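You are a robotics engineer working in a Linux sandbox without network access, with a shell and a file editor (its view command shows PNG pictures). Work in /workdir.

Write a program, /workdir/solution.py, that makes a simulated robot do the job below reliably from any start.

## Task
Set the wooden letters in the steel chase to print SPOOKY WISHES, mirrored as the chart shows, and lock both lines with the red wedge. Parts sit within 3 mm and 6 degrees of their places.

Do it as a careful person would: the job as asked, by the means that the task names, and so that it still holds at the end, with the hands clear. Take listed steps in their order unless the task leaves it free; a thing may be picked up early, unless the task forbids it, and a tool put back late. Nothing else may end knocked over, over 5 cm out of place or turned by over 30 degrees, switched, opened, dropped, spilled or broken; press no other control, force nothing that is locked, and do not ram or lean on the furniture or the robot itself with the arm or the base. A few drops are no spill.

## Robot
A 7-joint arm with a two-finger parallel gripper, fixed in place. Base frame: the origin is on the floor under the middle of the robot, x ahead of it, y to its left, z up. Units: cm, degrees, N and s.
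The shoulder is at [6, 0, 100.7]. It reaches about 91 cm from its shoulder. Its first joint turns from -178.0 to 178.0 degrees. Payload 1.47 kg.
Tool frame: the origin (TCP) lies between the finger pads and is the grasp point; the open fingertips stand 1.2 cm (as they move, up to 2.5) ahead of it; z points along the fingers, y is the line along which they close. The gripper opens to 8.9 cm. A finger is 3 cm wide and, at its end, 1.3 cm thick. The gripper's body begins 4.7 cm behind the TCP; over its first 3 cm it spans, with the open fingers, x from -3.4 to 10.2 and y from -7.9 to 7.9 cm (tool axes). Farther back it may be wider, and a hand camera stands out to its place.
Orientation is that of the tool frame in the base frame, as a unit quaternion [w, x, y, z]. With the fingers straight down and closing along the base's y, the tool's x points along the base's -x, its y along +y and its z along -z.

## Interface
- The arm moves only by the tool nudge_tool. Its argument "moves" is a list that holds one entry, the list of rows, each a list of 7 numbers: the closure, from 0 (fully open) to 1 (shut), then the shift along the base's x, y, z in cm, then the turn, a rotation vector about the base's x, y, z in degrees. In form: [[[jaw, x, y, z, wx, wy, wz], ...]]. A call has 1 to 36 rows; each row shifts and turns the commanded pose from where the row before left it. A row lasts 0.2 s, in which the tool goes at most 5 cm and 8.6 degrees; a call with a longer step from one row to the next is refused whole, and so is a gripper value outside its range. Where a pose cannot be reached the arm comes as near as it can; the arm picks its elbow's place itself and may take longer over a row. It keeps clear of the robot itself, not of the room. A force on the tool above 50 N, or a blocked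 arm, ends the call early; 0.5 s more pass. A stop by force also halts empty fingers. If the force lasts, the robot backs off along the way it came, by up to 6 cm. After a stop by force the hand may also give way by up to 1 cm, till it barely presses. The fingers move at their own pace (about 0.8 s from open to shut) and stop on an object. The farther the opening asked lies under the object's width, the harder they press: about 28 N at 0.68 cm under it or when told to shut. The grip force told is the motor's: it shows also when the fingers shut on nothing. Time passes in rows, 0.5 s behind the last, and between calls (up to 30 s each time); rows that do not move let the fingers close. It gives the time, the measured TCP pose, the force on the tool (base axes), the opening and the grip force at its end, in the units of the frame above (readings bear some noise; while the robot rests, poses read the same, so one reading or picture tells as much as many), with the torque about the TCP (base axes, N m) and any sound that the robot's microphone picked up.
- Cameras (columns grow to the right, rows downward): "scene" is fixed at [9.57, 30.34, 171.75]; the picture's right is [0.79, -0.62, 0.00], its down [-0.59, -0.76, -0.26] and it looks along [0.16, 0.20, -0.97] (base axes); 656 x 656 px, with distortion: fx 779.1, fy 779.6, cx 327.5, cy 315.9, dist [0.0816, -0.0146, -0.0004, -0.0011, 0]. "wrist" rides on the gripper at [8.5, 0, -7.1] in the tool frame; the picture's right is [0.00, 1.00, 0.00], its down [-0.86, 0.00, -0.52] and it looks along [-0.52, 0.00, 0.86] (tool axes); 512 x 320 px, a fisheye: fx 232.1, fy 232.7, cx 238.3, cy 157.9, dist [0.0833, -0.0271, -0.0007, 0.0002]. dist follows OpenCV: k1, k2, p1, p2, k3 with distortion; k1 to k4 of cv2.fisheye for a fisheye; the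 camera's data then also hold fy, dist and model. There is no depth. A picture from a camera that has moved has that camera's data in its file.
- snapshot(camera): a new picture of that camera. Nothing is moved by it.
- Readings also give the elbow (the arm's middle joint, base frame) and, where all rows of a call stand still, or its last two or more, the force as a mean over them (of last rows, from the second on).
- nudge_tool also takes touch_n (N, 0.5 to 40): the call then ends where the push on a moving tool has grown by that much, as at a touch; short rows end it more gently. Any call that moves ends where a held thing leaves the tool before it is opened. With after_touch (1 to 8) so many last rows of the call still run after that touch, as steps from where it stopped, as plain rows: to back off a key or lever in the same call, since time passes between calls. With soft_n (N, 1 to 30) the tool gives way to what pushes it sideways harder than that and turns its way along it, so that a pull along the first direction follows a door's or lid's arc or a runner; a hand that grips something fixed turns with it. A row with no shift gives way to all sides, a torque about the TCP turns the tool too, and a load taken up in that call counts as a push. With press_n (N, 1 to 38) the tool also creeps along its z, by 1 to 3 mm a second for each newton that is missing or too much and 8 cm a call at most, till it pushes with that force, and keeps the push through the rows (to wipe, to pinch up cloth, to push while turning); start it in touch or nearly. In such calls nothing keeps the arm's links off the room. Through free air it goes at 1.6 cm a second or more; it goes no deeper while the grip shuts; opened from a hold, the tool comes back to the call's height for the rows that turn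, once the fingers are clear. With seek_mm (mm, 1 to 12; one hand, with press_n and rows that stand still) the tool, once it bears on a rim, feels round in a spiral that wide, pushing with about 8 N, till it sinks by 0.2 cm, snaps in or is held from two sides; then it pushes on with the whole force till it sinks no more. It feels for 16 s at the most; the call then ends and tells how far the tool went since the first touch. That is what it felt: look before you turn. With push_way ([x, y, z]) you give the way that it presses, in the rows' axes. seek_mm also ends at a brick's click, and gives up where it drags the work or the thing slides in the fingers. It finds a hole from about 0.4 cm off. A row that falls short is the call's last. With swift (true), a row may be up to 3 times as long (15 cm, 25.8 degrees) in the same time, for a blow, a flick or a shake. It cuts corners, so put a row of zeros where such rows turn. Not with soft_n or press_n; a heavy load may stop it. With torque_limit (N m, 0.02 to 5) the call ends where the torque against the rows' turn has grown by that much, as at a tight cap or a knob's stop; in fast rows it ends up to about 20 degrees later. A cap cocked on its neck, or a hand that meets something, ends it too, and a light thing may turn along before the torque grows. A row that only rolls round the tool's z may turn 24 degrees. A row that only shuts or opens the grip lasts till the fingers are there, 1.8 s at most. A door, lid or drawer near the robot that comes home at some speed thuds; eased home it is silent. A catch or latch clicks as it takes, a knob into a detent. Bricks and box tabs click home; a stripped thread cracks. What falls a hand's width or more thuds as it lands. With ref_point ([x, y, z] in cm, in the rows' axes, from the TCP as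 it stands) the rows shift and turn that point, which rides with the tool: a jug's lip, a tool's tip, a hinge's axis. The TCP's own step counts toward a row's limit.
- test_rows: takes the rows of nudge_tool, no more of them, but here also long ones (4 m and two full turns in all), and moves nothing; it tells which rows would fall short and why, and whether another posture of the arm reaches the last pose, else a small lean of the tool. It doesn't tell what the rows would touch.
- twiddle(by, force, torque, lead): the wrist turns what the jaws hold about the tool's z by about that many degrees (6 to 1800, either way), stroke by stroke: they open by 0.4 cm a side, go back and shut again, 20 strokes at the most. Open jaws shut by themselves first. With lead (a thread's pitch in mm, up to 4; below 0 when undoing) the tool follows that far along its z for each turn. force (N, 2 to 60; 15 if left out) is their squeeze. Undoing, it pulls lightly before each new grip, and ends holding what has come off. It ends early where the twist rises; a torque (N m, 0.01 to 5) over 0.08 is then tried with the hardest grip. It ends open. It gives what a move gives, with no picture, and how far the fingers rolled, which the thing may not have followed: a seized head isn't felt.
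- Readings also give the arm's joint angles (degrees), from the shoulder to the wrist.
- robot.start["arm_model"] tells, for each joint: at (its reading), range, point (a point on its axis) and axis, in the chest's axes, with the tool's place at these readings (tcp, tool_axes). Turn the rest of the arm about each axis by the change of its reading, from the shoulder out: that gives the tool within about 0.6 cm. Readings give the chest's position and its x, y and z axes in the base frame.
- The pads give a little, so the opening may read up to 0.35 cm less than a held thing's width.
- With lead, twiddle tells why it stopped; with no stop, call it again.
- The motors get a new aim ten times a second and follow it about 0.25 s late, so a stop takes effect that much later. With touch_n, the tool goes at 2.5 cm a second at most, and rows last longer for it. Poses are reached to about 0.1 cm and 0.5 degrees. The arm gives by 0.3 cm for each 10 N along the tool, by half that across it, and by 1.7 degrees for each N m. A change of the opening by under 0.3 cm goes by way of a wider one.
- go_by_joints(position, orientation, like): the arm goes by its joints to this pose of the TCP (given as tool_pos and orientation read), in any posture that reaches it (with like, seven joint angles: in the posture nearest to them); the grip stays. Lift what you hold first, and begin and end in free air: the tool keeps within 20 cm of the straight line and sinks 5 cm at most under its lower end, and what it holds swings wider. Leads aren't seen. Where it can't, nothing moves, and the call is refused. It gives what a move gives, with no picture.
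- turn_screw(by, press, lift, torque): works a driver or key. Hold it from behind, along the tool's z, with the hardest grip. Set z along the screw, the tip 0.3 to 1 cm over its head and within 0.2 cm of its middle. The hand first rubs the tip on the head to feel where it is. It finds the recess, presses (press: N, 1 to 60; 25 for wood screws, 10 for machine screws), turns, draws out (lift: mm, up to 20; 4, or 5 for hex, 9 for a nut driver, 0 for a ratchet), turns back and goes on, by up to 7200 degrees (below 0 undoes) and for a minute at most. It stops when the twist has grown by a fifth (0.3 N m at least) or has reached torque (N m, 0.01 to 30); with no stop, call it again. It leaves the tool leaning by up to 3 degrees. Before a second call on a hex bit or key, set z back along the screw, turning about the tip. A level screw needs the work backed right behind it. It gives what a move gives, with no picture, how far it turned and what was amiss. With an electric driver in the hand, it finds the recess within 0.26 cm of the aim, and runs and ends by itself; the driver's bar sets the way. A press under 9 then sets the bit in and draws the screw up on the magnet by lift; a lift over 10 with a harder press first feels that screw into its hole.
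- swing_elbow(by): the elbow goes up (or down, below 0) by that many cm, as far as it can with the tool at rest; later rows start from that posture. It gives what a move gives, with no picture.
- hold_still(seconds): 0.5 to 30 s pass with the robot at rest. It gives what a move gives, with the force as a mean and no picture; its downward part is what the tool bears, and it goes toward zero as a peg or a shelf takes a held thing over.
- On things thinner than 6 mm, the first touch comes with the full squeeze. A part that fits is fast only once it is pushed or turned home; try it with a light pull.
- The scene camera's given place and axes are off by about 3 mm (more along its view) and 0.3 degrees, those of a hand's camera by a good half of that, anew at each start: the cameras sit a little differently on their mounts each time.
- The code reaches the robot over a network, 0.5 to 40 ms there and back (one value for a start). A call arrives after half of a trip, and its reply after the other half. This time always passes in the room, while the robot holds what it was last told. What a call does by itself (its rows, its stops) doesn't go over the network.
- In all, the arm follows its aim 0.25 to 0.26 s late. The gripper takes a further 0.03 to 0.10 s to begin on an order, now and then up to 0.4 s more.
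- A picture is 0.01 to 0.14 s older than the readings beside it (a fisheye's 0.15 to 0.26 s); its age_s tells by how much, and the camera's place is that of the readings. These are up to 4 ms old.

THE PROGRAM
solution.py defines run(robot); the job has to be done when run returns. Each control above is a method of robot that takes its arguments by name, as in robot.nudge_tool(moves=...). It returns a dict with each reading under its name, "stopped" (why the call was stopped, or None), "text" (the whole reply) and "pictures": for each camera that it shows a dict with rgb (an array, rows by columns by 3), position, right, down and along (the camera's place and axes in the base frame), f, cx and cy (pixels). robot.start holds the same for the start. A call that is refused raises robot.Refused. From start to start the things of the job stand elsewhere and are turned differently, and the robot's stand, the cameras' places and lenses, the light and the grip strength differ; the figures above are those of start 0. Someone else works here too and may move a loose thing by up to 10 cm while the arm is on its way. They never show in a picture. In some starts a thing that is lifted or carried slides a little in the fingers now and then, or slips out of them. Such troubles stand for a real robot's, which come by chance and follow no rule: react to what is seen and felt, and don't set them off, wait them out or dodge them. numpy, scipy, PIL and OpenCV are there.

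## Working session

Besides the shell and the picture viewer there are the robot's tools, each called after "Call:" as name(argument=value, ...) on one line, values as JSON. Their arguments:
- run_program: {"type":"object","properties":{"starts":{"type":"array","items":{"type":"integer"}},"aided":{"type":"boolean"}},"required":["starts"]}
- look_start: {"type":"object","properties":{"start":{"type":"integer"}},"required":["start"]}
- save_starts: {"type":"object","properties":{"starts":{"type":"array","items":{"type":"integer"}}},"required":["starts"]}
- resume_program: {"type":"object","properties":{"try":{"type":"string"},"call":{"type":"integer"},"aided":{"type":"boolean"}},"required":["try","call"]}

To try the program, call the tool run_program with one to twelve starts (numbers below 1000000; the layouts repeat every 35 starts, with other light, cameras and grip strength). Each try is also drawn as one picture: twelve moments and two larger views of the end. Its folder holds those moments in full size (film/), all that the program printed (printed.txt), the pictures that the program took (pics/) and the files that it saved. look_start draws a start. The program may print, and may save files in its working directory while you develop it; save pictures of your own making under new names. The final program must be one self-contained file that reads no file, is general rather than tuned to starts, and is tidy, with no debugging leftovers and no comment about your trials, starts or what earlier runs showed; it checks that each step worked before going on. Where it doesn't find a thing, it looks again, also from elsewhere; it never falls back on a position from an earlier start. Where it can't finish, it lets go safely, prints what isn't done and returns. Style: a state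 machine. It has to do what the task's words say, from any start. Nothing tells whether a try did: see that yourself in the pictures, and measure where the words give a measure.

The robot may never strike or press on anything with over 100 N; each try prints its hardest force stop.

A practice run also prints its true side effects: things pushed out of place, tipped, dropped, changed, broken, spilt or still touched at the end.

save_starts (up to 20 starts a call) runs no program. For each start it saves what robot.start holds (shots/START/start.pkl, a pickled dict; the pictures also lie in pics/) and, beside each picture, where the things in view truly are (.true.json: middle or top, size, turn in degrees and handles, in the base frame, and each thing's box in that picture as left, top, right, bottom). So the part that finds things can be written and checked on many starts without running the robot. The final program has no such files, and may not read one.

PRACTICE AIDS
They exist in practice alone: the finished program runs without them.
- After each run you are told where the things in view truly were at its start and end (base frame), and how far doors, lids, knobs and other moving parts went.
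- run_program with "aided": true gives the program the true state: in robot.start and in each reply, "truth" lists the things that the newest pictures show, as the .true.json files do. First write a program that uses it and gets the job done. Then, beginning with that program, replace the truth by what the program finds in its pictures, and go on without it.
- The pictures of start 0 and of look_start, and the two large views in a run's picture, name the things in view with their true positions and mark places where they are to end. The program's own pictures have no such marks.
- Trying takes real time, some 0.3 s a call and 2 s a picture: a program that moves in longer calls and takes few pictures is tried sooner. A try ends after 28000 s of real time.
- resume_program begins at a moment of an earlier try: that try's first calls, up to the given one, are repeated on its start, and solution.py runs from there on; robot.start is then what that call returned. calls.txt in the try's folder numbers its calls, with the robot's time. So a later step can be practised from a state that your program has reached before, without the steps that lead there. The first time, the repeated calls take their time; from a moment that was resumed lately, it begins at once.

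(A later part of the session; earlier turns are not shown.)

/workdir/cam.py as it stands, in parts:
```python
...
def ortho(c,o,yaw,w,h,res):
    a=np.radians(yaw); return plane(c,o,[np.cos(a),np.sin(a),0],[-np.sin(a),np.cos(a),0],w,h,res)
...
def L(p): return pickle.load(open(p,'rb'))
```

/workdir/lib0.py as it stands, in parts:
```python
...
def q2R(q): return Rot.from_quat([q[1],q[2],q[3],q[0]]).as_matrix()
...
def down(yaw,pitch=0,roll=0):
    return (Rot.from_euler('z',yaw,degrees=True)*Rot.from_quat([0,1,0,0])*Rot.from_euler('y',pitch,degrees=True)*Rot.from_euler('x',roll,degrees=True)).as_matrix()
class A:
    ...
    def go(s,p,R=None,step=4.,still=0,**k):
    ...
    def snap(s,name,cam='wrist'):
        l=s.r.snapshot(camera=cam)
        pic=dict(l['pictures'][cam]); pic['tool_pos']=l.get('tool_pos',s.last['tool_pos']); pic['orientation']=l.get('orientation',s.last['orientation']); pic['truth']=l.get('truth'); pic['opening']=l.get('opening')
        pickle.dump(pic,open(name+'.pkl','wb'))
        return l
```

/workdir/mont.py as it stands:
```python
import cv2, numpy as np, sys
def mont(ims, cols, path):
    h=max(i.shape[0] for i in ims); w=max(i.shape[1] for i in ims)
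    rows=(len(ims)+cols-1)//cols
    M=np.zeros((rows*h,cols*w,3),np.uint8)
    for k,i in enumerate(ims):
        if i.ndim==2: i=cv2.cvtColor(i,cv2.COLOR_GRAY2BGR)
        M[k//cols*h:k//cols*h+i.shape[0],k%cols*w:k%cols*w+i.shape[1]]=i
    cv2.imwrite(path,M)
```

```bash
cd /workdir; grep -E "^(go|hold|after)" runs/005_start0/printed.txt | sed 's/the force on the tool changed by as much as was asked; the commanded pose now lies on the row.s line, as far along as the tool got//' | cut -c1-170; python3 -c "
from cam import *
from lib0 import *
d='runs/005_start0/'
ref=None
for n in ['h0','h1','h2','h3']+['m%d'%i for i in range(6)]+['r%d'%i for i in range(6)]:
    c=L(d+n+'.pkl'); R=q2R(c['orientation'])
    g=cv2.cvtColor(ortho(c,[15.7,66.6,76.3],-45,16,10,20),cv2.COLOR_BGR2GRAY).astype(np.float32)
    c2=dict(c); 
    if ref is None: ref=g; c0=c
    c2.update({k:c0[k] for k in ('position','right','down','along')})
    g2=cv2.cvtColor(ortho(c2,[15.7,66.6,76.3],-45,16,10,20),cv2.COLOR_BGR2GRAY).astype(np.float32)
    m=np.zeros(g.shape,np.uint8); m[:,:150]=1
    W=cv2.findTransformECC(ref,g,np.eye(2,3,dtype=np.float32),cv2.MOTION_EUCLIDEAN,(3,100,1e-6),m,1)[1]
    W2=cv2.findTransformECC(ref,g2,np.eye(2,3,dtype=np.float32),cv2.MOTION_EUCLIDEAN,(3,100,1e-6),m,1)[1]
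    print(n,c['tool_pos'],c['position'],(R.T@(c['position']-c['tool_pos'])).round(2),c['right'],c['along'],'rect',(W[:,2]/20).round(3),'raw',(W2[:,2]/20).round(3),np.degrees(W2[0,1]).round(2))
"
```

```text
go [ 25  50 100] -> [24.9, 50.07, 100.04] [0.001, 0.385, 0.923, 0.0] [0.6, 0.1, 0.8] 8.9 0.1 None [56.3, 11.7, 14.6, 97.5, -3.3, 71.2, -63.0] 2.2 []
go [17 63 86] -> [16.94, 63.0, 86.33] [0.0, 0.384, 0.923, 0.001] [0.6, -0.2, 1.3] 8.9 0.0 None [70.1, 39.6, 14.1, 79.1, -10.2, 62.4, -49.0] 4.3 []
hold 5.4 [16.94, 62.97, 86.31] [0.0, 0.384, 0.923, 0.001] [1.0, -0.2, -0.4] [-0.02, 0.03, -0.04] 8.9 0.2 None
hold 6.5 [16.94, 62.97, 86.3] [0.0, 0.384, 0.923, 0.001] [-0.1, 0.0, 0.1] [-0.01, 0.01, 0.0] 8.9 0.1 None
hold 7.6 [16.94, 62.97, 86.3] [0.0, 0.384, 0.923, 0.001] [-1.2, 0.9, 0.4] [0.03, 0.0, 0.03] 8.9 0.1 None
hold 8.7 [16.94, 62.97, 86.3] [0.0, 0.384, 0.923, 0.001] [0.2, 0.7, -0.7] [-0.02, 0.0, 0.03] 8.9 0.1 None
go [17.02 63.   86.  ] -> [16.94, 62.97, 86.3] [0.0, 0.384, 0.923, 0.001] [0.8, 0.4, -0.3] 8.9 0.2 None [70.1, 39.6, 14.2, 79.2, -10.2, 62.3, -49.1] 10.1 []
go [17.04 63.   86.  ] -> [17.06, 63.14, 86.17] [0.0, 0.384, 0.923, 0.001] [0.2, 0.6, -0.2] 8.9 0.1 None [70.0, 39.8, 14.1, 79.1, -10.2, 62.3, -49.2] 11.6 []
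go [17.06 63.   86.  ] -> [17.02, 62.96, 86.06] [0.0, 0.384, 0.923, 0.001] [-0.4, 0.5, 1.1] 8.9 0.2 None [70.0, 39.8, 14.1, 79.2, -10.3, 62.1, -49.2] 13.0 []
go [17.08 63.   86.  ] -> [17.02, 62.96, 86.06] [0.0, 0.384, 0.923, 0.001] [0.3, -0.3, 0.7] 8.9 0.1 None [70.0, 39.8, 14.1, 79.2, -10.3, 62.1, -49.2] 14.4 []
go [17.1 63.  86. ] -> [17.02, 62.96, 86.06] [0.0, 0.384, 0.923, 0.001] [-0.8, -0.3, 0.5] 8.9 0.2 None [70.0, 39.8, 14.1, 79.2, -10.3, 62.1, -49.2] 15.8 []
go [17.12 63.   86.  ] -> [17.02, 62.96, 86.07] [0.0, 0.384, 0.923, 0.001] [0.0, 0.3, -0.7] 8.9 0.1 None [70.0, 39.8, 14.1, 79.2, -10.3, 62.1, -49.2] 17.2 []
go [17.37 62.74 87.28] -> [17.28, 62.73, 87.4] [0.0, 0.384, 0.923, 0.001] [-0.4, 0.4, 0.2] 8.9 0.0 None [69.6, 38.6, 14.4, 78.9, -10.0, 63.6, -49.6] 18.2 []
go [17.12 63.   86.  ] -> [17.06, 63.19, 86.01] [0.0, 0.384, 0.923, 0.001] [-0.9, 0.9, -0.4] 8.9 0.0 None [69.9, 40.1, 14.3, 78.8, -10.4, 62.3, -49.2] 19.7 []
go [17.81 64.64 86.66] -> [17.77, 64.74, 86.7] [0.0, 0.384, 0.923, 0.001] [-0.4, 0.4, 0.4] 8.9 0.1 None [70.4, 43.6, 14.0, 71.8, -10.6, 65.8, -49.8] 20.6 []
go [17.12 63.   86.  ] -> [17.14, 63.16, 86.0] [0.0, 0.384, 0.923, 0.001] [-0.4, -0.6, 0.8] 8.9 0.0 None [69.7, 40.1, 14.4, 78.9, -10.5, 62.2, -49.1] 22.1 []
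go [17.5  61.95 86.83] -> [17.56, 61.96, 86.89] [0.0, 0.384, 0.923, 0.001] [-0.6, -0.8, -0.6] 8.9 0.1 None [68.6, 37.3, 14.7, 82.2, -10.2, 61.7, -49.6] 23.1 []
go [17.12 63.   86.  ] -> [17.28, 63.04, 86.09] [0.0, 0.384, 0.923, 0.001] [-0.1, -0.4, 0.6] 8.9 0.1 None [69.6, 40.1, 14.6, 78.9, -10.6, 62.3, -49.1] 24.6 []
go [21.2  57.89 86.84] -> [21.33, 57.76, 86.85] [0.0, 0.384, 0.923, 0.001] [0.2, -0.6, 0.1] 8.9 0.1 None [62.9, 30.5, 15.2, 92.8, -9.1, 57.7, -54.0] 25.8 []
go [17.12 63.   86.  ] -> [17.06, 63.03, 86.16] [0.0, 0.384, 0.923, 0.001] [0.0, 0.3, -0.5] 8.9 0.1 None [69.1, 40.0, 15.4, 79.0, -11.2, 62.4, -48.7] 27.6 []
go [15.82 62.65 89.33] -> [15.53, 62.67, 89.48] [0.001, 0.384, 0.923, 0.002] [0.1, 0.6, 0.9] 8.9 0.0 None [69.7, 36.7, 16.3, 78.8, -10.7, 65.8, -47.7] 28.6 []
go [17.12 63.   86.  ] -> [16.97, 62.98, 86.04] [0.0, 0.384, 0.923, 0.001] [1.0, -0.2, -0.8] 8.9 0.1 None [68.9, 40.0, 15.8, 79.2, -11.5, 62.2, -48.4] 30.1 []
go [15.52 60.35 86.5 ] -> [15.44, 60.37, 86.53] [0.001, 0.384, 0.923, 0.002] [0.2, 0.5, 0.1] 8.9 0.1 None [69.7, 33.6, 14.7, 88.6, -9.5, 58.9, -48.0] 31.1 []
go [17.12 63.   86.  ] -> [17.02, 63.08, 85.82] [0.0, 0.384, 0.923, 0.001] [0.0, -1.0, 0.3] 8.9 0.0 None [70.1, 40.0, 14.1, 79.3, -10.3, 62.0, -49.1] 32.6 []
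go [14 64 95] -> [13.94, 63.98, 95.03] [0.0, 0.384, 0.923, 0.001] [0.4, -0.7, 0.2] 8.9 0.0 None [72.9, 37.6, 15.7, 68.3, -9.9, 75.2, -46.9] 34.0 []
go [25 47 90] -> [25.05, 47.24, 90.01] [0.0, 0.382, 0.924, 0.002] [-0.4, 0.5, -1.1] 8.9 0.1 None [54.2, 11.8, 14.6, 114.4, -3.6, 54.0, -64.4] 35.7 []
go [25.5 48.  78.5] -> [25.65, 47.93, 78.5] [0.001, 0.383, 0.924, 0.002] [0.2, -0.6, 0.1] 0.01 22.7 None [57.4, 24.6, 10.7, 117.3, -7.2, 38.5, -62.1] 37.5 []
go [25.5 48.  75.5] -> [25.53, 47.93, 77.36] [0.001, 0.383, 0.924, 0.002] [-1.8, 0.2, 0.5] 0.01 22.8 stopped in row 13:  [57.7, 26.1, 10.6, 117.4, -7.8, 36.9, -61.5] 40.7
after 41.8 [25.53, 47.93, 77.36] [0.001, 0.383, 0.924, 0.002] [0.1, 0.7, 0.4] [0.03, -0.03, -0.02] 0.01 22.6 None
go [25.53 47.93 79.36] -> [25.6, 47.83, 79.31] [0.0, 0.383, 0.924, 0.001] [-0.1, -0.9, -0.1] 0.01 22.5 None [57.0, 23.5, 11.2, 117.5, -7.1, 39.5, -62.2] 42.6 []
go [25.5 48.  78.5] -> [25.45, 47.92, 78.79] [-0.001, 0.383, 0.924, 0.001] [-1.0, 0.3, -0.4] 1.82 0.0 None [57.1, 24.5, 11.1, 117.2, -7.3, 38.8, -61.9] 43.9 []
go [25.5 48.  75.5] -> [25.5, 48.2, 77.48] [0.0, 0.384, 0.923, 0.0] [-0.7, 0.5, 1.1] 1.82 0.2 stopped in row 14:  [57.3, 26.2, 11.0, 117.1, -7.9, 37.4, -61.4] 47.3 []
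after 48.4 [25.5, 48.2, 77.48] [-0.001, 0.384, 0.923, 0.001] [0.1, 0.0, 0.2] [-0.01, -0.03, 0.0] 1.82 0.0 None
go [25.5  48.2  79.48] -> [25.3, 48.01, 79.35] [0.0, 0.384, 0.923, 0.001] [0.0, -0.3, -0.5] 1.82 0.1 None [56.9, 23.7, 11.7, 117.2, -7.3, 39.7, -61.7] 49.2 []
go [25.5 48.  78.5] -> [25.46, 47.96, 78.52] [0.0, 0.384, 0.923, 0.001] [0.0, 0.8, 0.3] 2.81 0.0 None [56.9, 24.7, 11.5, 117.5, -7.7, 38.4, -61.5] 50.5 []
go [25.5 48.  75.5] -> [25.54, 47.93, 77.47] [0.0, 0.384, 0.923, 0.0] [0.2, 0.9, 0.5] 2.81 0.0 stopped in row 14:  [56.9, 26.0, 11.3, 117.5, -8.1, 37.2, -61.3] 54.0 []
after 55.1 [25.54, 47.93, 77.48] [0.0, 0.384, 0.923, 0.001] [0.2, 0.2, 0.1] [0.01, 0.0, -0.04] 2.81 0.1 None
go [25.54 47.93 79.47] -> [25.52, 47.84, 79.42] [0.0, 0.384, 0.923, 0.001] [0.5, 0.7, -0.7] 2.81 0.0 None [56.3, 23.5, 12.0, 117.5, -7.4, 39.7, -61.8] 55.8 []
go [25.5 48.  78.5] -> [25.36, 47.94, 78.44] [-0.001, 0.384, 0.923, 0.001] [0.9, 0.0, -1.3] 3.62 0.0 None [56.5, 24.7, 11.9, 117.5, -7.9, 38.4, -61.4] 57.2 []
go [25.5 48.  75.5] -> [25.41, 47.8, 77.5] [0.0, 0.384, 0.923, 0.001] [0.8, -0.1, 0.0] 3.62 0.0 stopped in row 12:  [56.6, 26.0, 11.7, 117.6, -8.4, 37.1, -61.1] 60.2 []
after 61.3 [25.41, 47.8, 77.51] [0.0, 0.384, 0.923, 0.001] [-0.2, -0.1, 0.7] [0.01, 0.0, 0.0] 3.62 0.0 None
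go [25.41 47.8  79.5 ] -> [25.32, 47.86, 79.64] [0.0, 0.383, 0.924, 0.0] [-0.2, -0.6, -0.5] 3.62 0.0 None [56.0, 23.3, 12.4, 117.6, -7.6, 39.7, -61.6] 62.1 []
go [25.5 48.  78.5] -> [25.53, 48.17, 78.77] [0.001, 0.384, 0.924, 0.004] [-1.7, -0.9, 3.1] 4.47 0.1 None [56.3, 24.6, 12.2, 117.2, -8.2, 38.6, -61.1] 63.4 []
go [25.5 48.  75.5] -> [25.37, 48.11, 78.32] [0.0, 0.383, 0.924, 0.001] [0.2, 0.1, -0.1] 4.41 0.1 stopped in row 4:  [56.3, 25.2, 12.2, 117.0, -8.3, 38.4, -61.1] 64.8 []
after 65.9 [25.54, 48.17, 78.35] [0.0, 0.383, 0.924, 0.001] [0.0, 0.1, 1.1] [-0.01, 0.0, 0.02] 4.41 0.0 None
go [25.37 48.11 80.32] -> [25.54, 48.06, 80.41] [0.0, 0.383, 0.924, 0.001] [-0.2, -1.0, -0.7] 4.41 0.0 None [55.6, 22.9, 12.8, 116.7, -7.6, 41.0, -61.8] 66.7 []
go [25.5 48.  78.5] -> [25.76, 48.38, 79.13] [0.004, 0.383, 0.924, 0.01] [-0.1, 0.5, 8.3] 5.41 2.1 None [56.0, 24.3, 12.3, 117.0, -8.8, 38.4, -60.9] 68.0 []
go [25.5 48.  75.5] -> [25.95, 48.44, 79.17] [0.004, 0.383, 0.924, 0.011] [0.4, 0.2, 0.8] 5.31 0.1 stopped in row 3:  [56.0, 24.4, 12.3, 117.0, -9.1, 38.1, -60.6] 69.2 []
after 70.4 [25.8, 48.52, 79.23] [0.004, 0.383, 0.924, 0.011] [-0.6, -0.3, 1.4] [0.03, -0.05, 0.01] 5.28 0.1 None
go [25.95 48.44 81.17] -> [25.88, 48.29, 81.06] [0.004, 0.383, 0.924, 0.01] [-0.4, 0.3, 0.3] 5.28 0.1 None [55.3, 21.9, 13.0, 117.0, -8.1, 40.7, -61.4] 71.1 []
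go [25 47 90] -> [25.0, 46.87, 90.04] [0.001, 0.383, 0.924, 0.001] [-0.9, -0.6, 0.6] 8.87 0.0 None [53.3, 11.3, 15.6, 114.9, -3.8, 54.2, -64.1] 72.4 []
h0 [16.94, 63.0, 86.33] [10.87 69.03 93.31] [ 8.56 -0.04 -6.97] [0.7074 0.7068 0.0012] [ 0.3665 -0.3654 -0.8557] rect [0. 0.] raw [0. 0.] 0.0
h1 [16.94, 63.0, 86.33] [10.87 69.03 93.31] [ 8.56 -0.04 -6.97] [0.7075 0.7067 0.0011] [ 0.3664 -0.3654 -0.8557] rect [-0.     0.001] raw [ 0.    -0.001] 0.0
h2 [16.94, 63.0, 86.33] [10.87 69.03 93.31] [ 8.56 -0.04 -6.97] [0.7075 0.7067 0.0011] [ 0.3664 -0.3655 -0.8557] rect [0.    0.004] raw [-0.001  0.003] 0.01
h3 [16.94, 63.0, 86.33] [10.87 69.03 93.31] [ 8.56 -0.04 -6.97] [0.7075 0.7067 0.0011] [ 0.3664 -0.3655 -0.8557] rect [-0.002  0.004] raw [-0.001  0.003] 0.01
m0 [16.94, 62.97, 86.3] [10.87 69.03 93.31] [ 8.58 -0.02 -7.  ] [0.7075 0.7068 0.0011] [ 0.3664 -0.3654 -0.8557] rect [0.001 0.001] raw [-0.    -0.001] -0.0
m1 [17.06, 63.14, 86.17] [10.94 69.05 93.22] [ 8.51 -0.16 -7.04] [0.7083 0.7059 0.0019] [ 0.3659 -0.3649 -0.8561] rect [0.005 0.016] raw [-0.035  0.085] -0.16
m2 [17.02, 62.96, 86.06] [11.04 69.11 93.01] [ 8.58  0.11 -6.94] [0.708  0.7062 0.0011] [ 0.3666 -0.3663 -0.8553] rect [ 0.069 -0.08 ] raw [-0.043  0.064] -0.15
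m3 [17.02, 62.96, 86.06] [11.04 69.12 93.01] [ 8.59  0.11 -6.94] [0.708  0.7062 0.0011] [ 0.3666 -0.3662 -0.8553] rect [ 0.066 -0.083] raw [-0.041  0.069] -0.15
m4 [17.02, 62.96, 86.06] [11.05 69.12 93.01] [ 8.58  0.12 -6.94] [0.708  0.7062 0.0011] [ 0.3667 -0.3662 -0.8553] rect [ 0.073 -0.089] raw [-0.041  0.069] -0.17
m5 [17.02, 62.96, 86.07] [11.05 69.12 93.01] [ 8.58  0.12 -6.93] [0.708  0.7062 0.0011] [ 0.3667 -0.3662 -0.8553] rect [ 0.075 -0.088] raw [-0.04  0.07] -0.16
r0 [17.06, 63.19, 86.01] [11.04 69.15 93.14] [ 8.48 -0.06 -7.12] [0.7086 0.7056 0.0012] [ 0.3649 -0.3651 -0.8565] rect [ 0.021 -0.003] raw [-0.019  0.19 ] -0.16
r1 [17.14, 63.16, 86.0] [11.28 69.13 92.87] [ 8.37  0.06 -6.86] [7.074e-01 7.068e-01 4.000e-04] [ 0.3656 -0.3654 -0.856 ] rect [ 0.199 -0.122] raw [-0.078  0.183] -0.23
r2 [17.28, 63.04, 86.09] [11.15 69.2  93.06] [ 8.7   0.01 -6.96] [0.7084 0.7058 0.002 ] [ 0.3662 -0.365  -0.856 ] rect [-0.023 -0.073] raw [-0.134  0.242] -0.11
r3 [17.06, 63.03, 86.16] [11.02 69.12 93.17] [ 8.58  0.02 -7.  ] [0.7078 0.7064 0.001 ] [ 0.3657 -0.3652 -0.8561] rect [ 0.015 -0.04 ] raw [-0.034  0.113] -0.15
r4 [16.97, 62.98, 86.04] [10.92 69.07 93.03] [ 8.59  0.01 -6.98] [0.7082 0.7061 0.002 ] [ 0.367  -0.3658 -0.8553] rect [ 0.037 -0.027] raw [-0.02   0.024] -0.01
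r5 [17.02, 63.08, 85.82] [10.96 69.14 92.99] [ 8.58 -0.01 -7.16] [0.7076 0.7066 0.002 ] [ 0.366  -0.3642 -0.8565] rect [-0.029 -0.079] raw [-0.027  0.036] -0.07
```

```bash
cd /workdir && cat >> lib0.py <<'E'
def relyaw(p,yaw):
    az=np.degrees(np.arctan2(p[1],p[0]-6)); return (yaw-az)%360
def goy(a,p,yaw,pitch=0,still=0,step=4.,**k):
    # turn the right way round
    x=a.R@np.array([0,1.,0]); y0=np.degrees(np.arctan2(x[1],x[0]))-90
    az0=np.degrees(np.arctan2(a.p[1],a.p[0]-6)); az1=np.degrees(np.arctan2(p[1],p[0]-6))
    Y0=az0+(y0-az0)%360; Y1=az1+(yaw-az1)%360
    if abs(Y1-Y0)>150:
        n=3; p0=a.p.copy()
        for i in (1,2): a.go(p0+(np.array(p)-p0)*i/3,down(Y0+(Y1-Y0)*i/3),step=step)
    return a.go(p,down(yaw,pitch),still=still,step=step,**k)
def camat(a,c,yaw,pitch,name,via=None):
    R=down(yaw,pitch); p=np.array(c,float)-R@np.array([8.5,0,-7.1])
    if via: a.go([a.p[0],a.p[1],via]); goy(a,[p[0],p[1],via],yaw,pitch)
    goy(a,p,yaw,pitch,still=3); a.snap(name)
E
cat lib0.py > solution.py; cat >> solution.py <<'E'
def run(robot):
    a=A(robot)
    T=[t for t in robot.start['truth'] if 'letter' in t['name']]
    a.go([25,50,100],down(-45))
    for i,t in enumerate(T):
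        c=np.array(t['centre'])
        if c[1]>62: yaws=(-100,-170)
        elif c[0]>50: yaws=(-100,-170)
        else: yaws=(-45,-170)
        for j,yaw in enumerate(yaws):
            e=np.array([np.cos(np.radians(yaw)),np.sin(np.radians(yaw)),0])
            if j==1 and t['name'][7] not in 'sohi': continue
            camat(a,np.r_[c[:2],87.0 if c[1]<62 and c[0]<50 and np.hypot(*(c[:2]+6*e[:2]-[44.2,48.1]))>9 else 89]-2*e,yaw,0,'g%d_%s%d'%(i,t['name'][7],j),via=84)
    # wedge from its end and side, low
    camat(a,[44.2-11.5,48.1-.6,81.5],3,-22,'wl0',via=88)
    camat(a,[44.2-11.5,48.1-.6,83.],3,-25,'wl1')
    camat(a,[44.2-3.7,48.1-.2,90.],-10,0,'wl2',via=88)
    camat(a,[44.2,48.1+11,84],-87,-22,'wl3',via=88)
    camat(a,[44.2,48.1,90],-87,0,'wl4',via=88)
    camat(a,[45,40,88],-135,0,'hold0',via=88)
    a.jaw=0.68
    camat(a,[15.7-13*.707,66.6+13*.707,82.5],-45,-25,'cl0',via=90)
    camat(a,[15.7-6*.707,66.6+6*.707,87],-45,0,'cl1',via=84)
    camat(a,[15.7-8*.707,66.6-8*.707,84],45,-15,'cl2',via=90)
    camat(a,[15.7-2*.707,66.6-2*.707,88],135,0,'cl3',via=92)
    camat(a,[15.7+8*.707,66.6-8*.707,87],135,0,'cl4',via=84)
    a.snap('sc','scene')
E
```

```text
(no output)
```

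Call:
run_program(starts=[0], aided=true)

```text
start 0: the program ran to its end; ended at 175 s after 124 calls; force stops 0; side effects: none; picture: runs/006_start0/film.png
truly, at the start (base frame, cm): letter s block middle [32.0, 42.9, 76.2], turned 135.0 degrees; letter p block middle [39.2, 52.6, 76.2], turned 106.0 degrees; letter o block middle [37.9, 64.2, 76.2], turned -40.0 degrees; letter o block middle [37.2, 40.9, 76.2], turned -156.0 degrees; letter k block middle [36.4, 56.6, 76.2], turned 55.0 degrees; letter y block middle [21.0, 52.9, 76.2], turned 39.0 degrees; letter w block middle [53.0, 49.0, 76.2], turned 176.0 degrees; letter i block middle [35.3, 68.5, 76.2], turned 122.0 degrees; letter s block middle [22.5, 58.1, 76.2], turned 51.0 degrees; letter h block middle [28.0, 56.5, 76.2], turned 158.0 degrees; letter e block middle [32.7, 61.2, 76.2], turned 66.0 degrees; letter s block middle [30.0, 49.5, 76.2], turned 74.0 degrees; locking wedge middle [44.2, 48.1, 77.0], turned 93.0 degrees
truly, at the end (base frame, cm): letter s block middle [32.0, 42.9, 76.2], turned 135.0 degrees; letter p block middle [39.2, 52.6, 76.2], turned 106.0 degrees; letter o block middle [37.9, 64.2, 76.2], turned -40.0 degrees; letter o block middle [37.2, 40.9, 76.2], turned -156.0 degrees; letter k block middle [36.4, 56.6, 76.2], turned 55.0 degrees; letter y block middle [21.0, 52.9, 76.2], turned 39.0 degrees; letter w block middle [53.0, 49.0, 76.2], turned 176.0 degrees; letter i block middle [35.3, 68.5, 76.2], turned 122.0 degrees; letter s block middle [22.5, 58.1, 76.2], turned 51.0 degrees; letter h block middle [28.0, 56.5, 76.2], turned 158.0 degrees; letter e block middle [32.7, 61.2, 76.2], turned 66.0 degrees; letter s block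 middle [30.0, 49.5, 76.2], turned 74.0 degrees; locking wedge middle [44.2, 48.1, 77.0], turned 93.0 degrees; type chart middle [21.3, 80.2, 83.1], turned -31.0 degrees; pen pot middle [48.4, 67.5, 79.9], turned 135.0 degrees; mounted word stamp middle [38.7, 93.0, 76.1], turned 177.0 degrees
truly, parts that move: desk lamp switch slides from 0 (shut) to 2 (open) mm: -0 at the start, -0 to -0 on the way, -0 at the end; swing lid turns from 0 (shut) to 80 (open) degrees: 0 at the start, 0 to 0 on the way, 0 at the end
one [83.9, 68.6, 9.6, 20.7, -23.6, 107.3, -35.7] 142.7 []
go [14.08 68.22 79.66] -> [17.37, 62.94, 79.61] [0.174, 0.487, 0.853, -0.071] [0.2, 0.3, 0.0] 2.85 0.0 None [83.0, 62.4, 4.9, 48.4, -18.7, 86.2, -30.6] 144.5 []
go [14.08 68.22 84.  ] -> [17.45, 63.17, 83.96] [0.174, 0.486, 0.853, -0.072] [-0.9, 0.1, -0.6] 2.85 0.0 None [83.3, 61.0, 4.9, 44.1, -18.5, 91.7, -32.2] 145.5 []
go [17.47 64.83 84.  ] -> [20.66, 59.68, 83.93] [-0.032, 0.492, 0.87, -0.014] [-0.5, 0.0, 0.5] 2.85 0.0 None [63.7, 36.8, 14.3, 87.9, -5.4, 56.9, -42.8] 147.6 []
go [17.47 64.83 79.9 ] -> [20.91, 59.77, 79.78] [-0.032, 0.492, 0.87, -0.014] [0.0, -0.1, 0.5] 2.85 0.0 None [63.7, 40.3, 13.9, 89.4, -6.3, 52.0, -42.7] 149.9 []
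go [17.47 64.83 90.  ] -> [20.9, 59.67, 90.0] [-0.032, 0.492, 0.87, -0.014] [-0.1, -0.2, 0.4] 2.85 0.1 None [62.7, 33.1, 15.8, 83.6, -5.0, 65.0, -42.8] 151.9 []
go [17.15 68.05 90.  ] -> [20.45, 62.78, 89.98] [0.099, -0.268, 0.958, 0.032] [1.1, 0.9, -0.9] 2.85 0.1 None [59.5, 34.0, 26.1, 86.9, -27.8, 56.7, -116.2] 155.6 []
go [17.15 68.05 79.34] -> [20.37, 63.07, 79.52] [0.099, -0.268, 0.958, 0.032] [-0.8, 0.2, 4.5] 2.85 0.3 None [62.6, 42.3, 20.9, 90.5, -32.3, 44.8, -111.4] 157.4 []
go [17.15 68.05 92.  ] -> [20.54, 62.9, 92.08] [0.099, -0.268, 0.958, 0.032] [-0.4, 0.0, 0.5] 2.85 0.0 None [60.0, 32.8, 25.9, 85.0, -26.4, 59.2, -117.4] 158.9 []
go [14.19 69.1  92.  ] -> [17.52, 64.06, 91.99] [-0.034, 0.486, 0.873, -0.014] [0.6, 0.5, -0.1] 2.85 0.0 None [68.1, 40.3, 16.1, 69.0, -6.5, 72.2, -39.1] 161.8 []
go [11.23 70.15 92.  ] -> [14.61, 65.15, 92.03] [-0.035, 0.962, 0.269, 0.013] [-0.1, 0.0, -0.9] 2.85 0.0 None [83.6, 36.3, -1.6, 75.0, 1.2, 64.7, 50.6] 164.8 []
go [ 8.28 71.2  92.  ] -> [11.5, 66.06, 91.89] [-0.015, 0.871, -0.489, 0.035] [0.1, 0.3, -0.3] 2.85 0.1 None [96.6, 43.9, -16.8, 63.0, 7.5, 74.5, 141.0] 167.8 []
go [ 8.28 71.2  80.9 ] -> [11.3, 65.93, 81.01] [-0.015, 0.871, -0.489, 0.035] [-0.9, -1.0, 0.7] 2.85 0.1 None [98.0, 49.3, -17.3, 72.4, 10.0, 60.2, 140.1] 169.5 []
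go [ 8.28 71.2  84.  ] -> [11.53, 65.97, 83.98] [-0.015, 0.871, -0.489, 0.035] [0.5, -1.0, -0.4] 2.85 0.1 None [98.0, 46.9, -17.6, 71.4, 9.4, 63.5, 140.1] 171.1 []
go [15.35 66.95 84.  ] -> [18.61, 62.01, 84.09] [-0.015, 0.871, -0.489, 0.035] [0.8, -0.3, -0.6] 2.85 0.0 None [93.9, 39.9, -18.7, 83.6, 8.9, 58.0, 133.2] 173.0 []
go [15.35 66.95 79.9 ] -> [18.43, 61.99, 79.93] [-0.015, 0.871, -0.489, 0.035] [-0.1, -0.3, 0.0] 2.85 0.0 None [93.5, 43.4, -17.8, 85.1, 9.7, 53.1, 133.1] 174.5 []
```

```bash
cd /workdir && python3 -c "
from cam import *
import glob,json
d='runs/006_start0/'
T=json.load(open('shots/0/pics/000_scene.true.json'))['things']
ims=[]
for f in sorted(glob.glob(d+'g*.pkl'),key=lambda f:(int(f.split('/')[-1][1:].split('_')[0]),f)):
    i=int(f.split('/')[-1][1:].split('_')[0]); t=T[i]
    im=ortho(L(f),t['centre'][:2]+[77.3],t['yaw'],4.4,4.4,70); cv2.putText(im,f.split('/')[-1],(5,15),0,.5,(0,0,255)); ims.append(im)
mont(ims,6,'v/a.png')
f=lambda n:cv2.resize(L(d+n+'.pkl')['rgb'][:,:,::-1],None,fx=1.9,fy=1.9,interpolation=cv2.INTER_CUBIC)
mont([f(n) for n in ['wl0','wl2','wl3','hold0']],2,'v/b.png')
"
```

```text
(no output)
```

View /workdir/v/a.png

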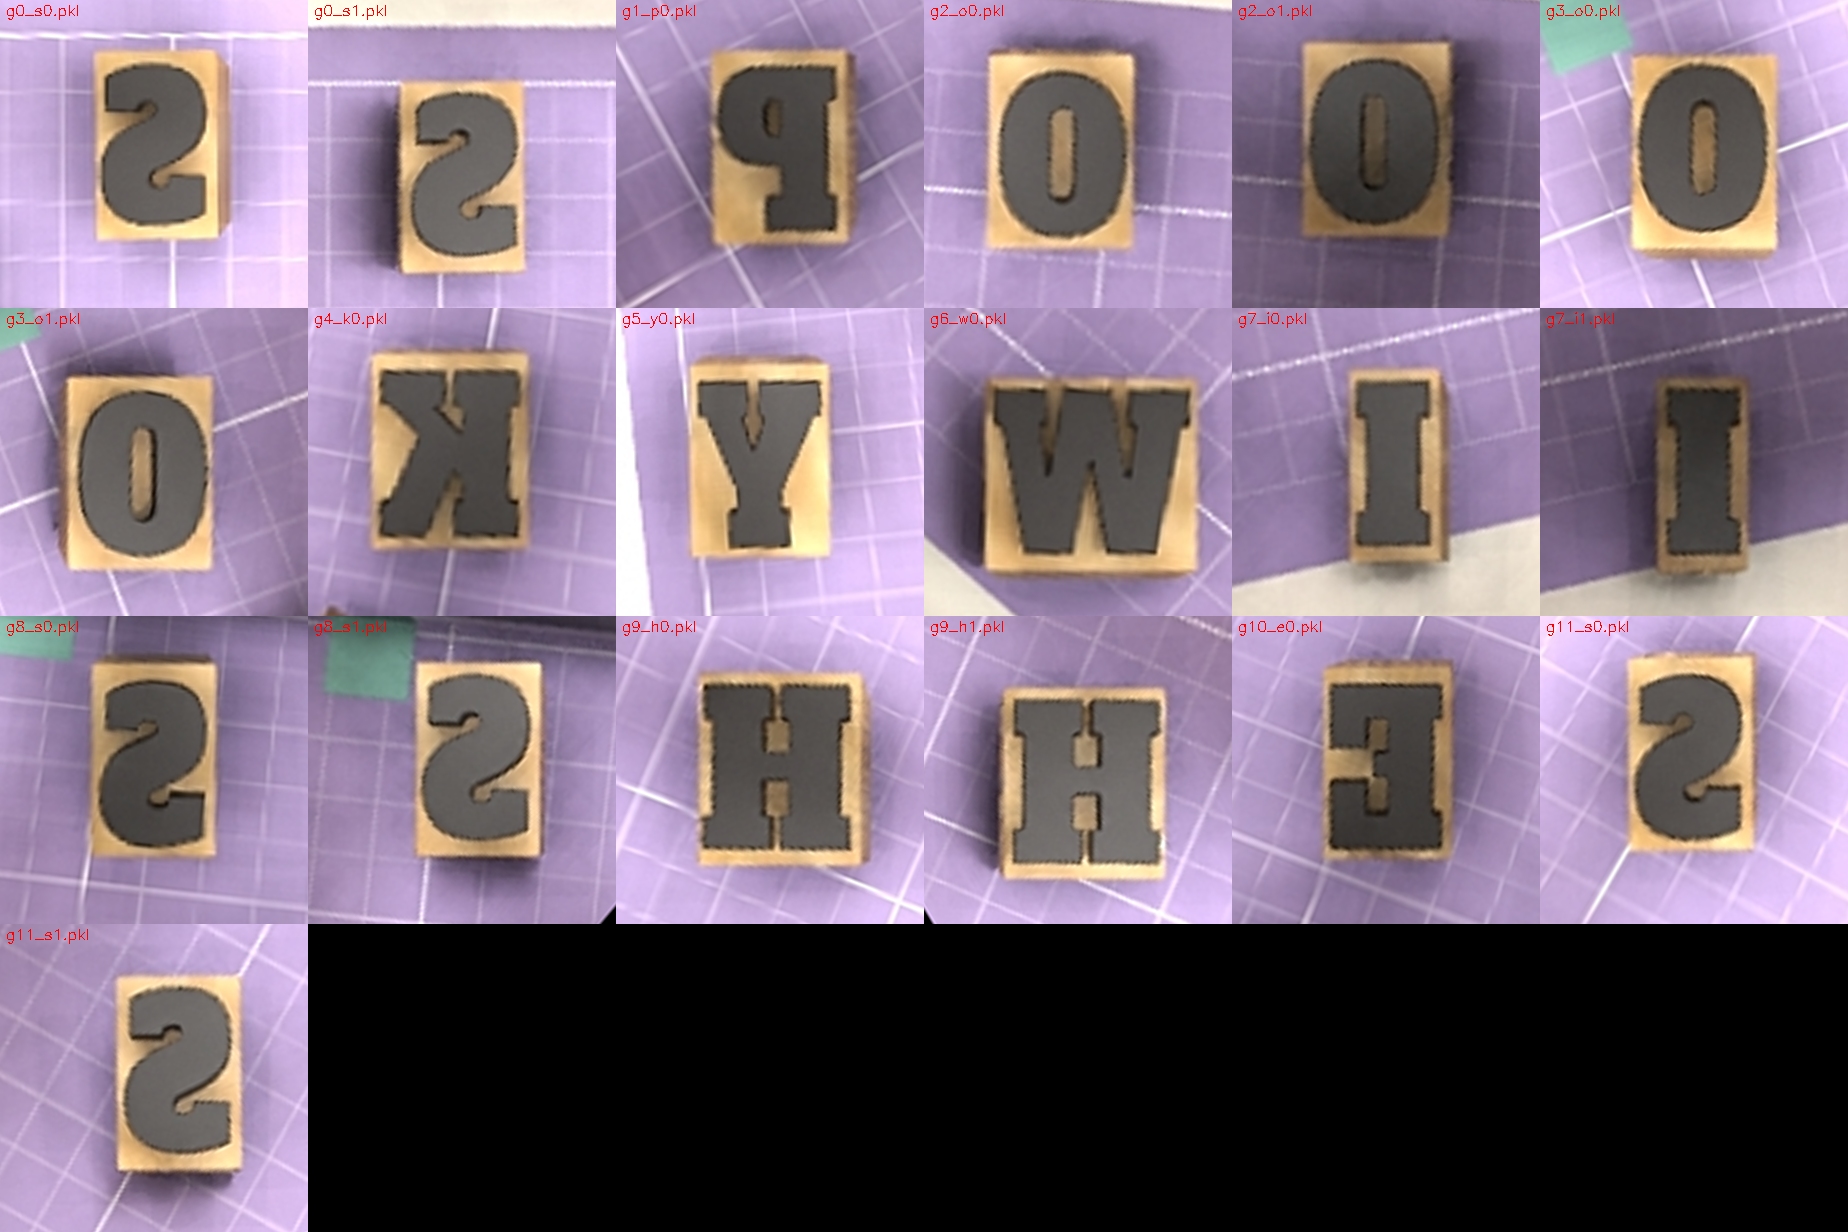

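View /workdir/v/b.png

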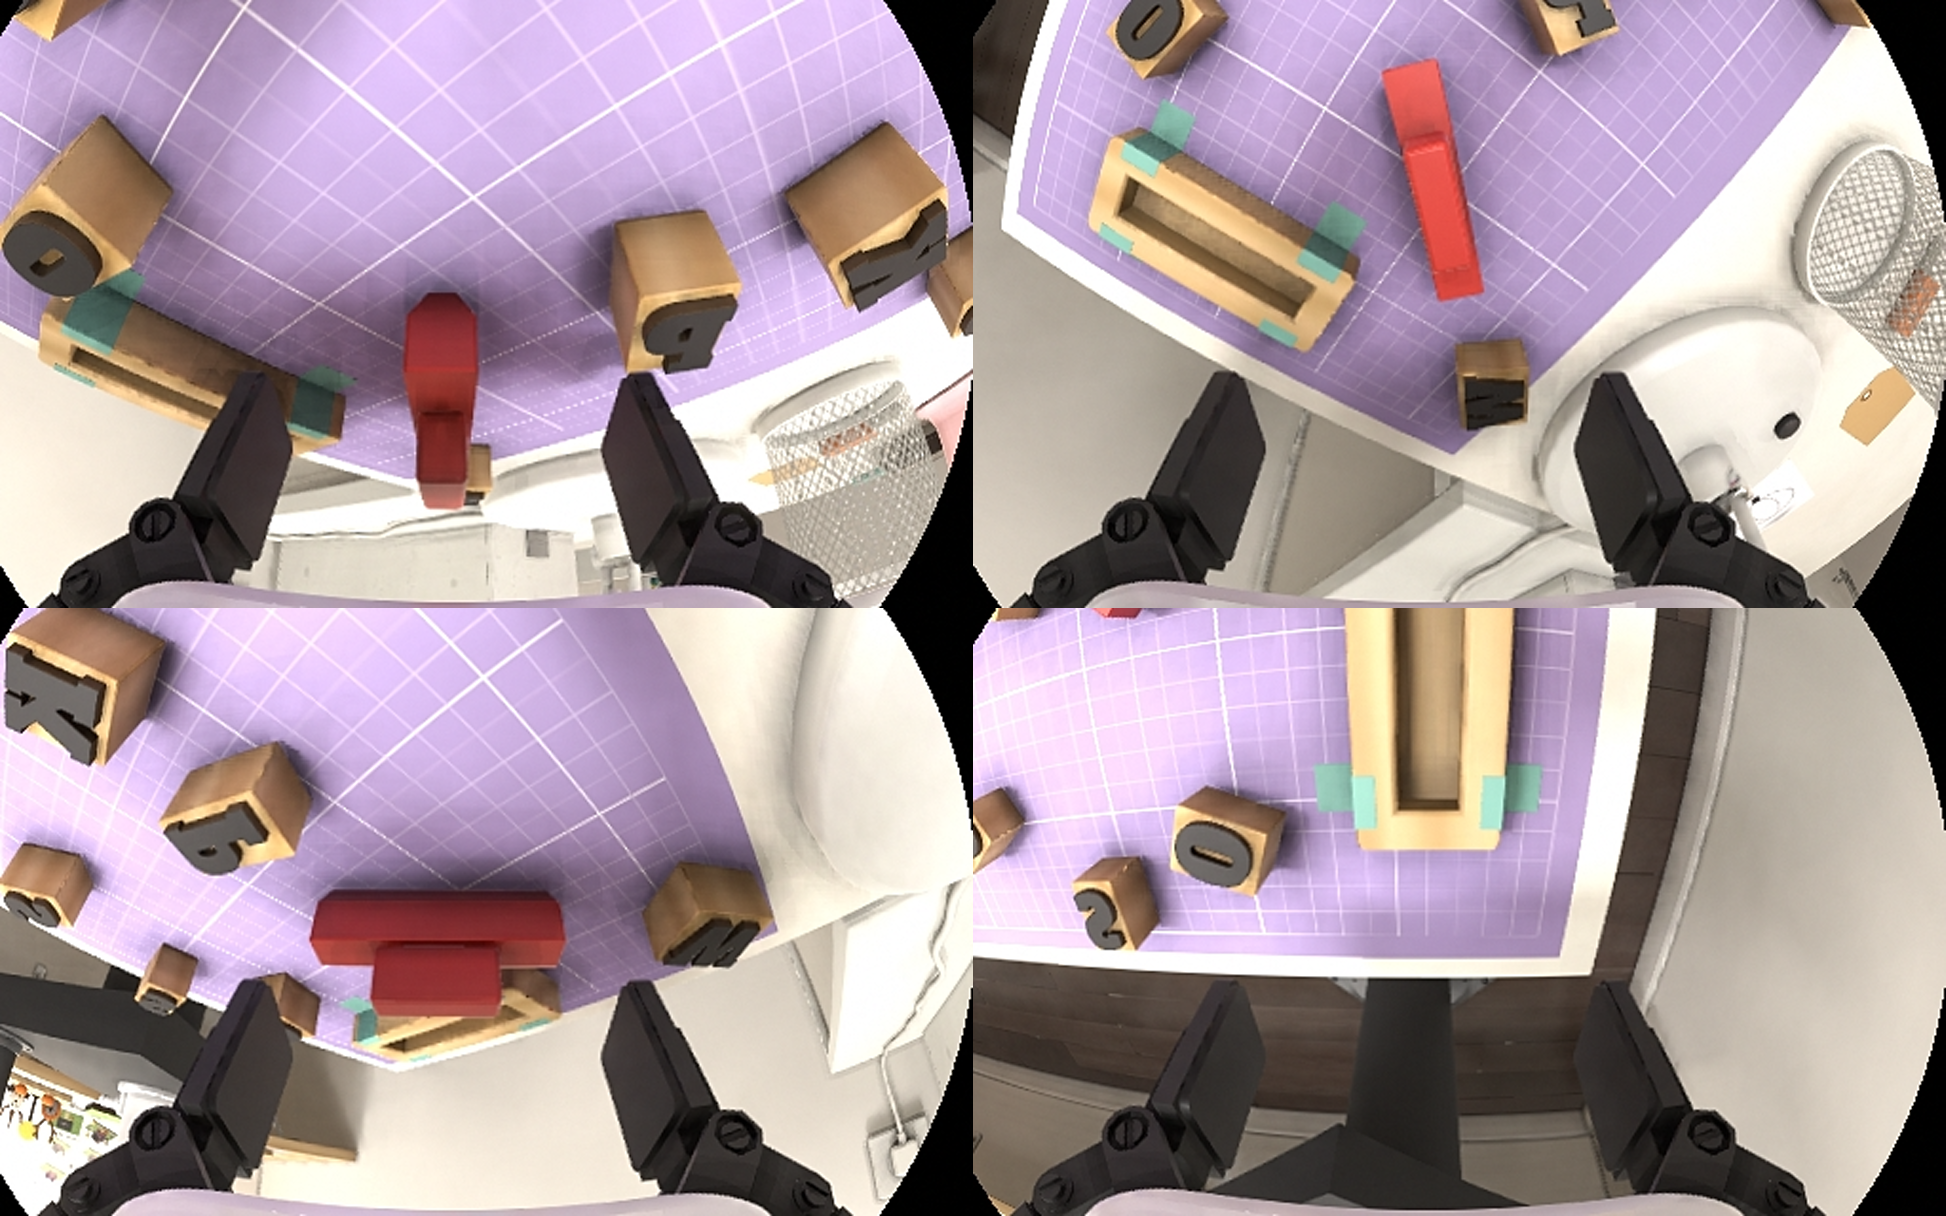

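```bash
cd /workdir && python3 -c "
from cam import *
d='runs/006_start0/'
f=lambda n:cv2.resize(L(d+n+'.pkl')['rgb'][:,:,::-1],None,fx=1.9,fy=1.9,interpolation=cv2.INTER_CUBIC)
mont([f(n) for n in ['cl0','cl1','cl2','cl4']],2,'v/b.png')
"
```

```text
(no output)
```

View /workdir/v/b.png

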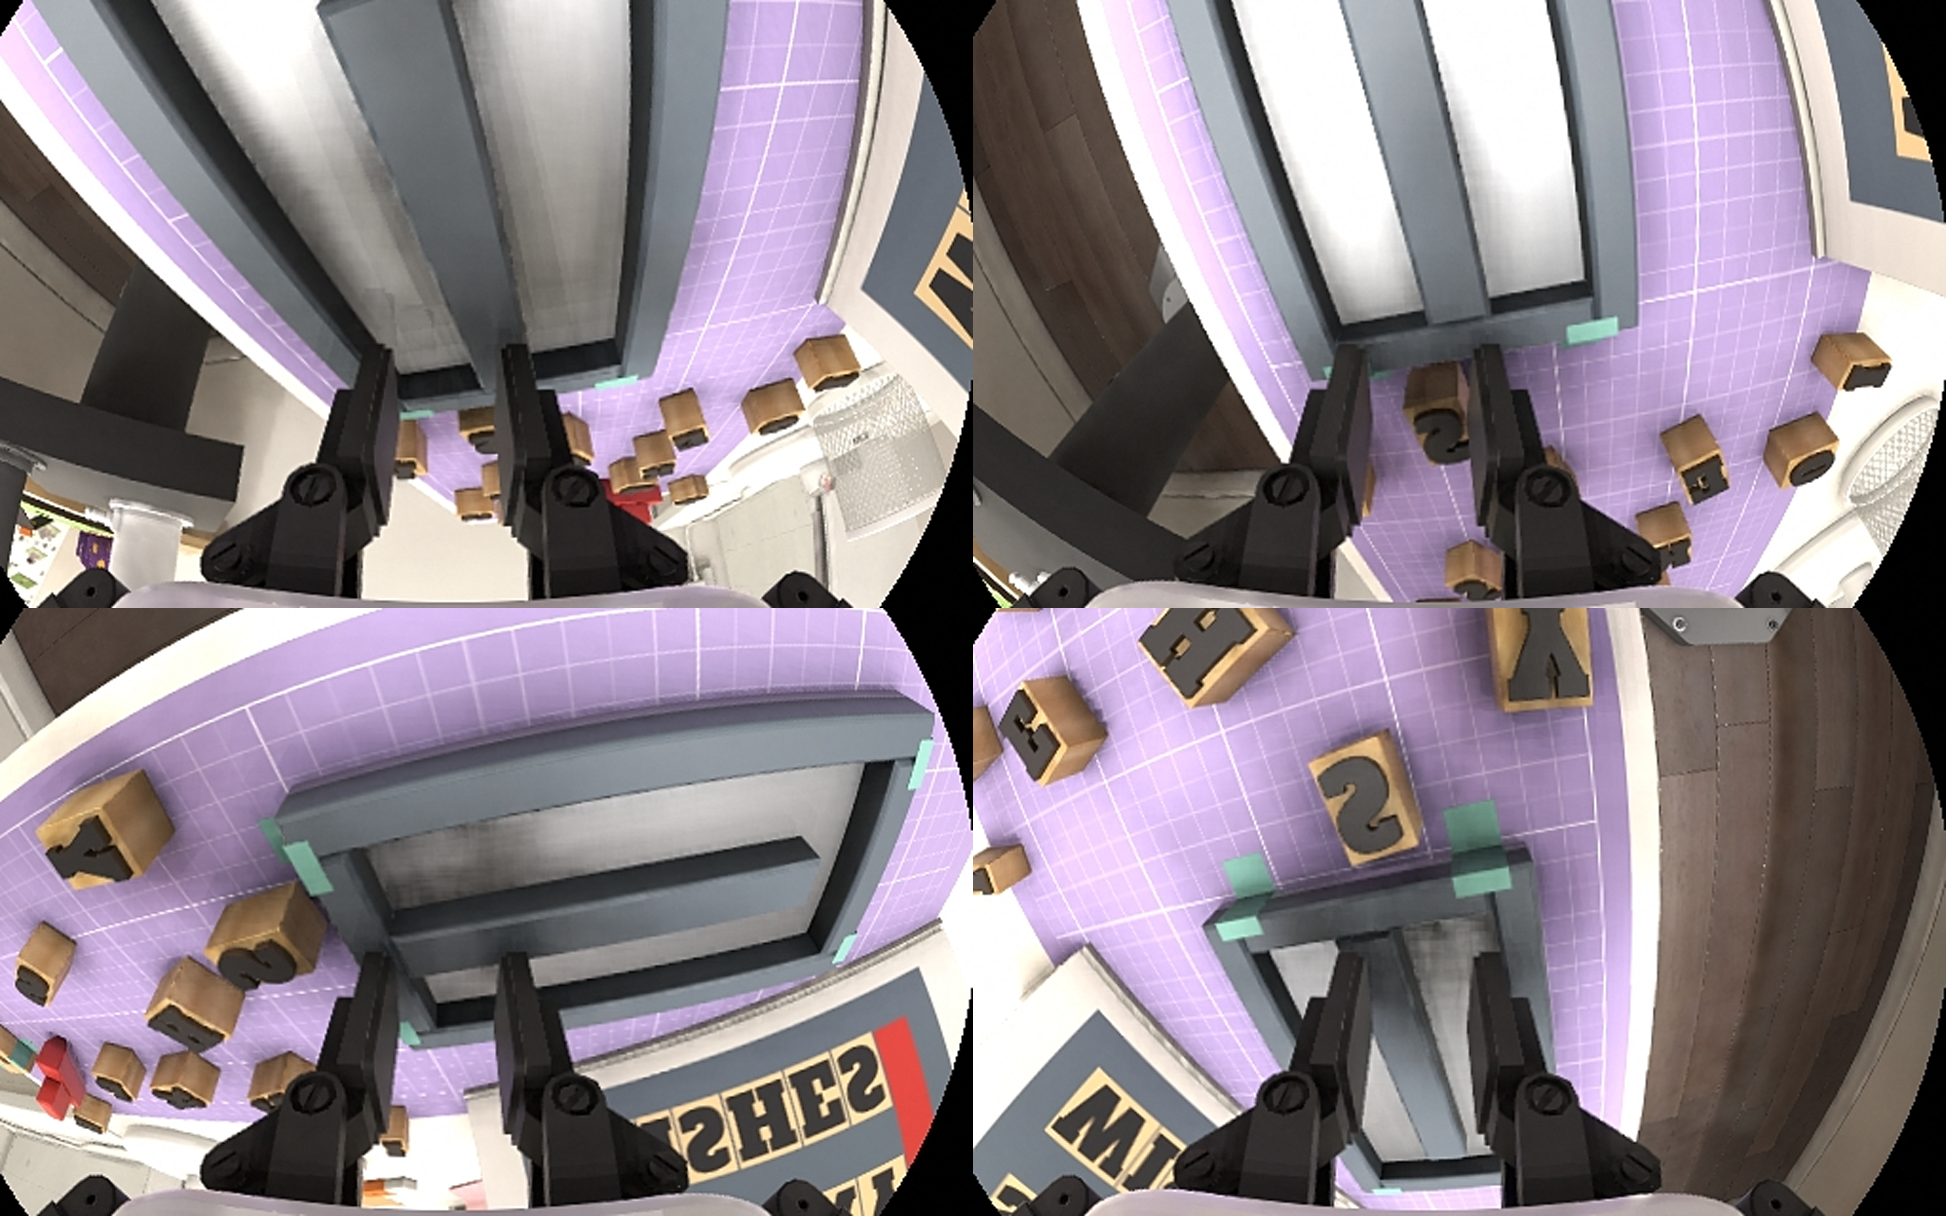

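```bash
cd /workdir && python3 -c "
from cam import *
d='runs/006_start0/'
def f(p,x,y,w=160,h=100): 
    i=L(p)['rgb'][y:y+h,x:x+w,::-1].astype(float)
    i=(255*np.clip(i/200,0,1)**0.7).astype(np.uint8)
    return cv2.resize(i,None,fx=6,fy=6,interpolation=cv2.INTER_CUBIC)
mont([f(d+'cl2.pkl',140,100),f(d+'cl2.pkl',350,40),f(d+'cl0.pkl',190,120),f('runs/004_start0/c5.pkl',220,10)],2,'v/b.png')
"
```

```text
(no output)
```

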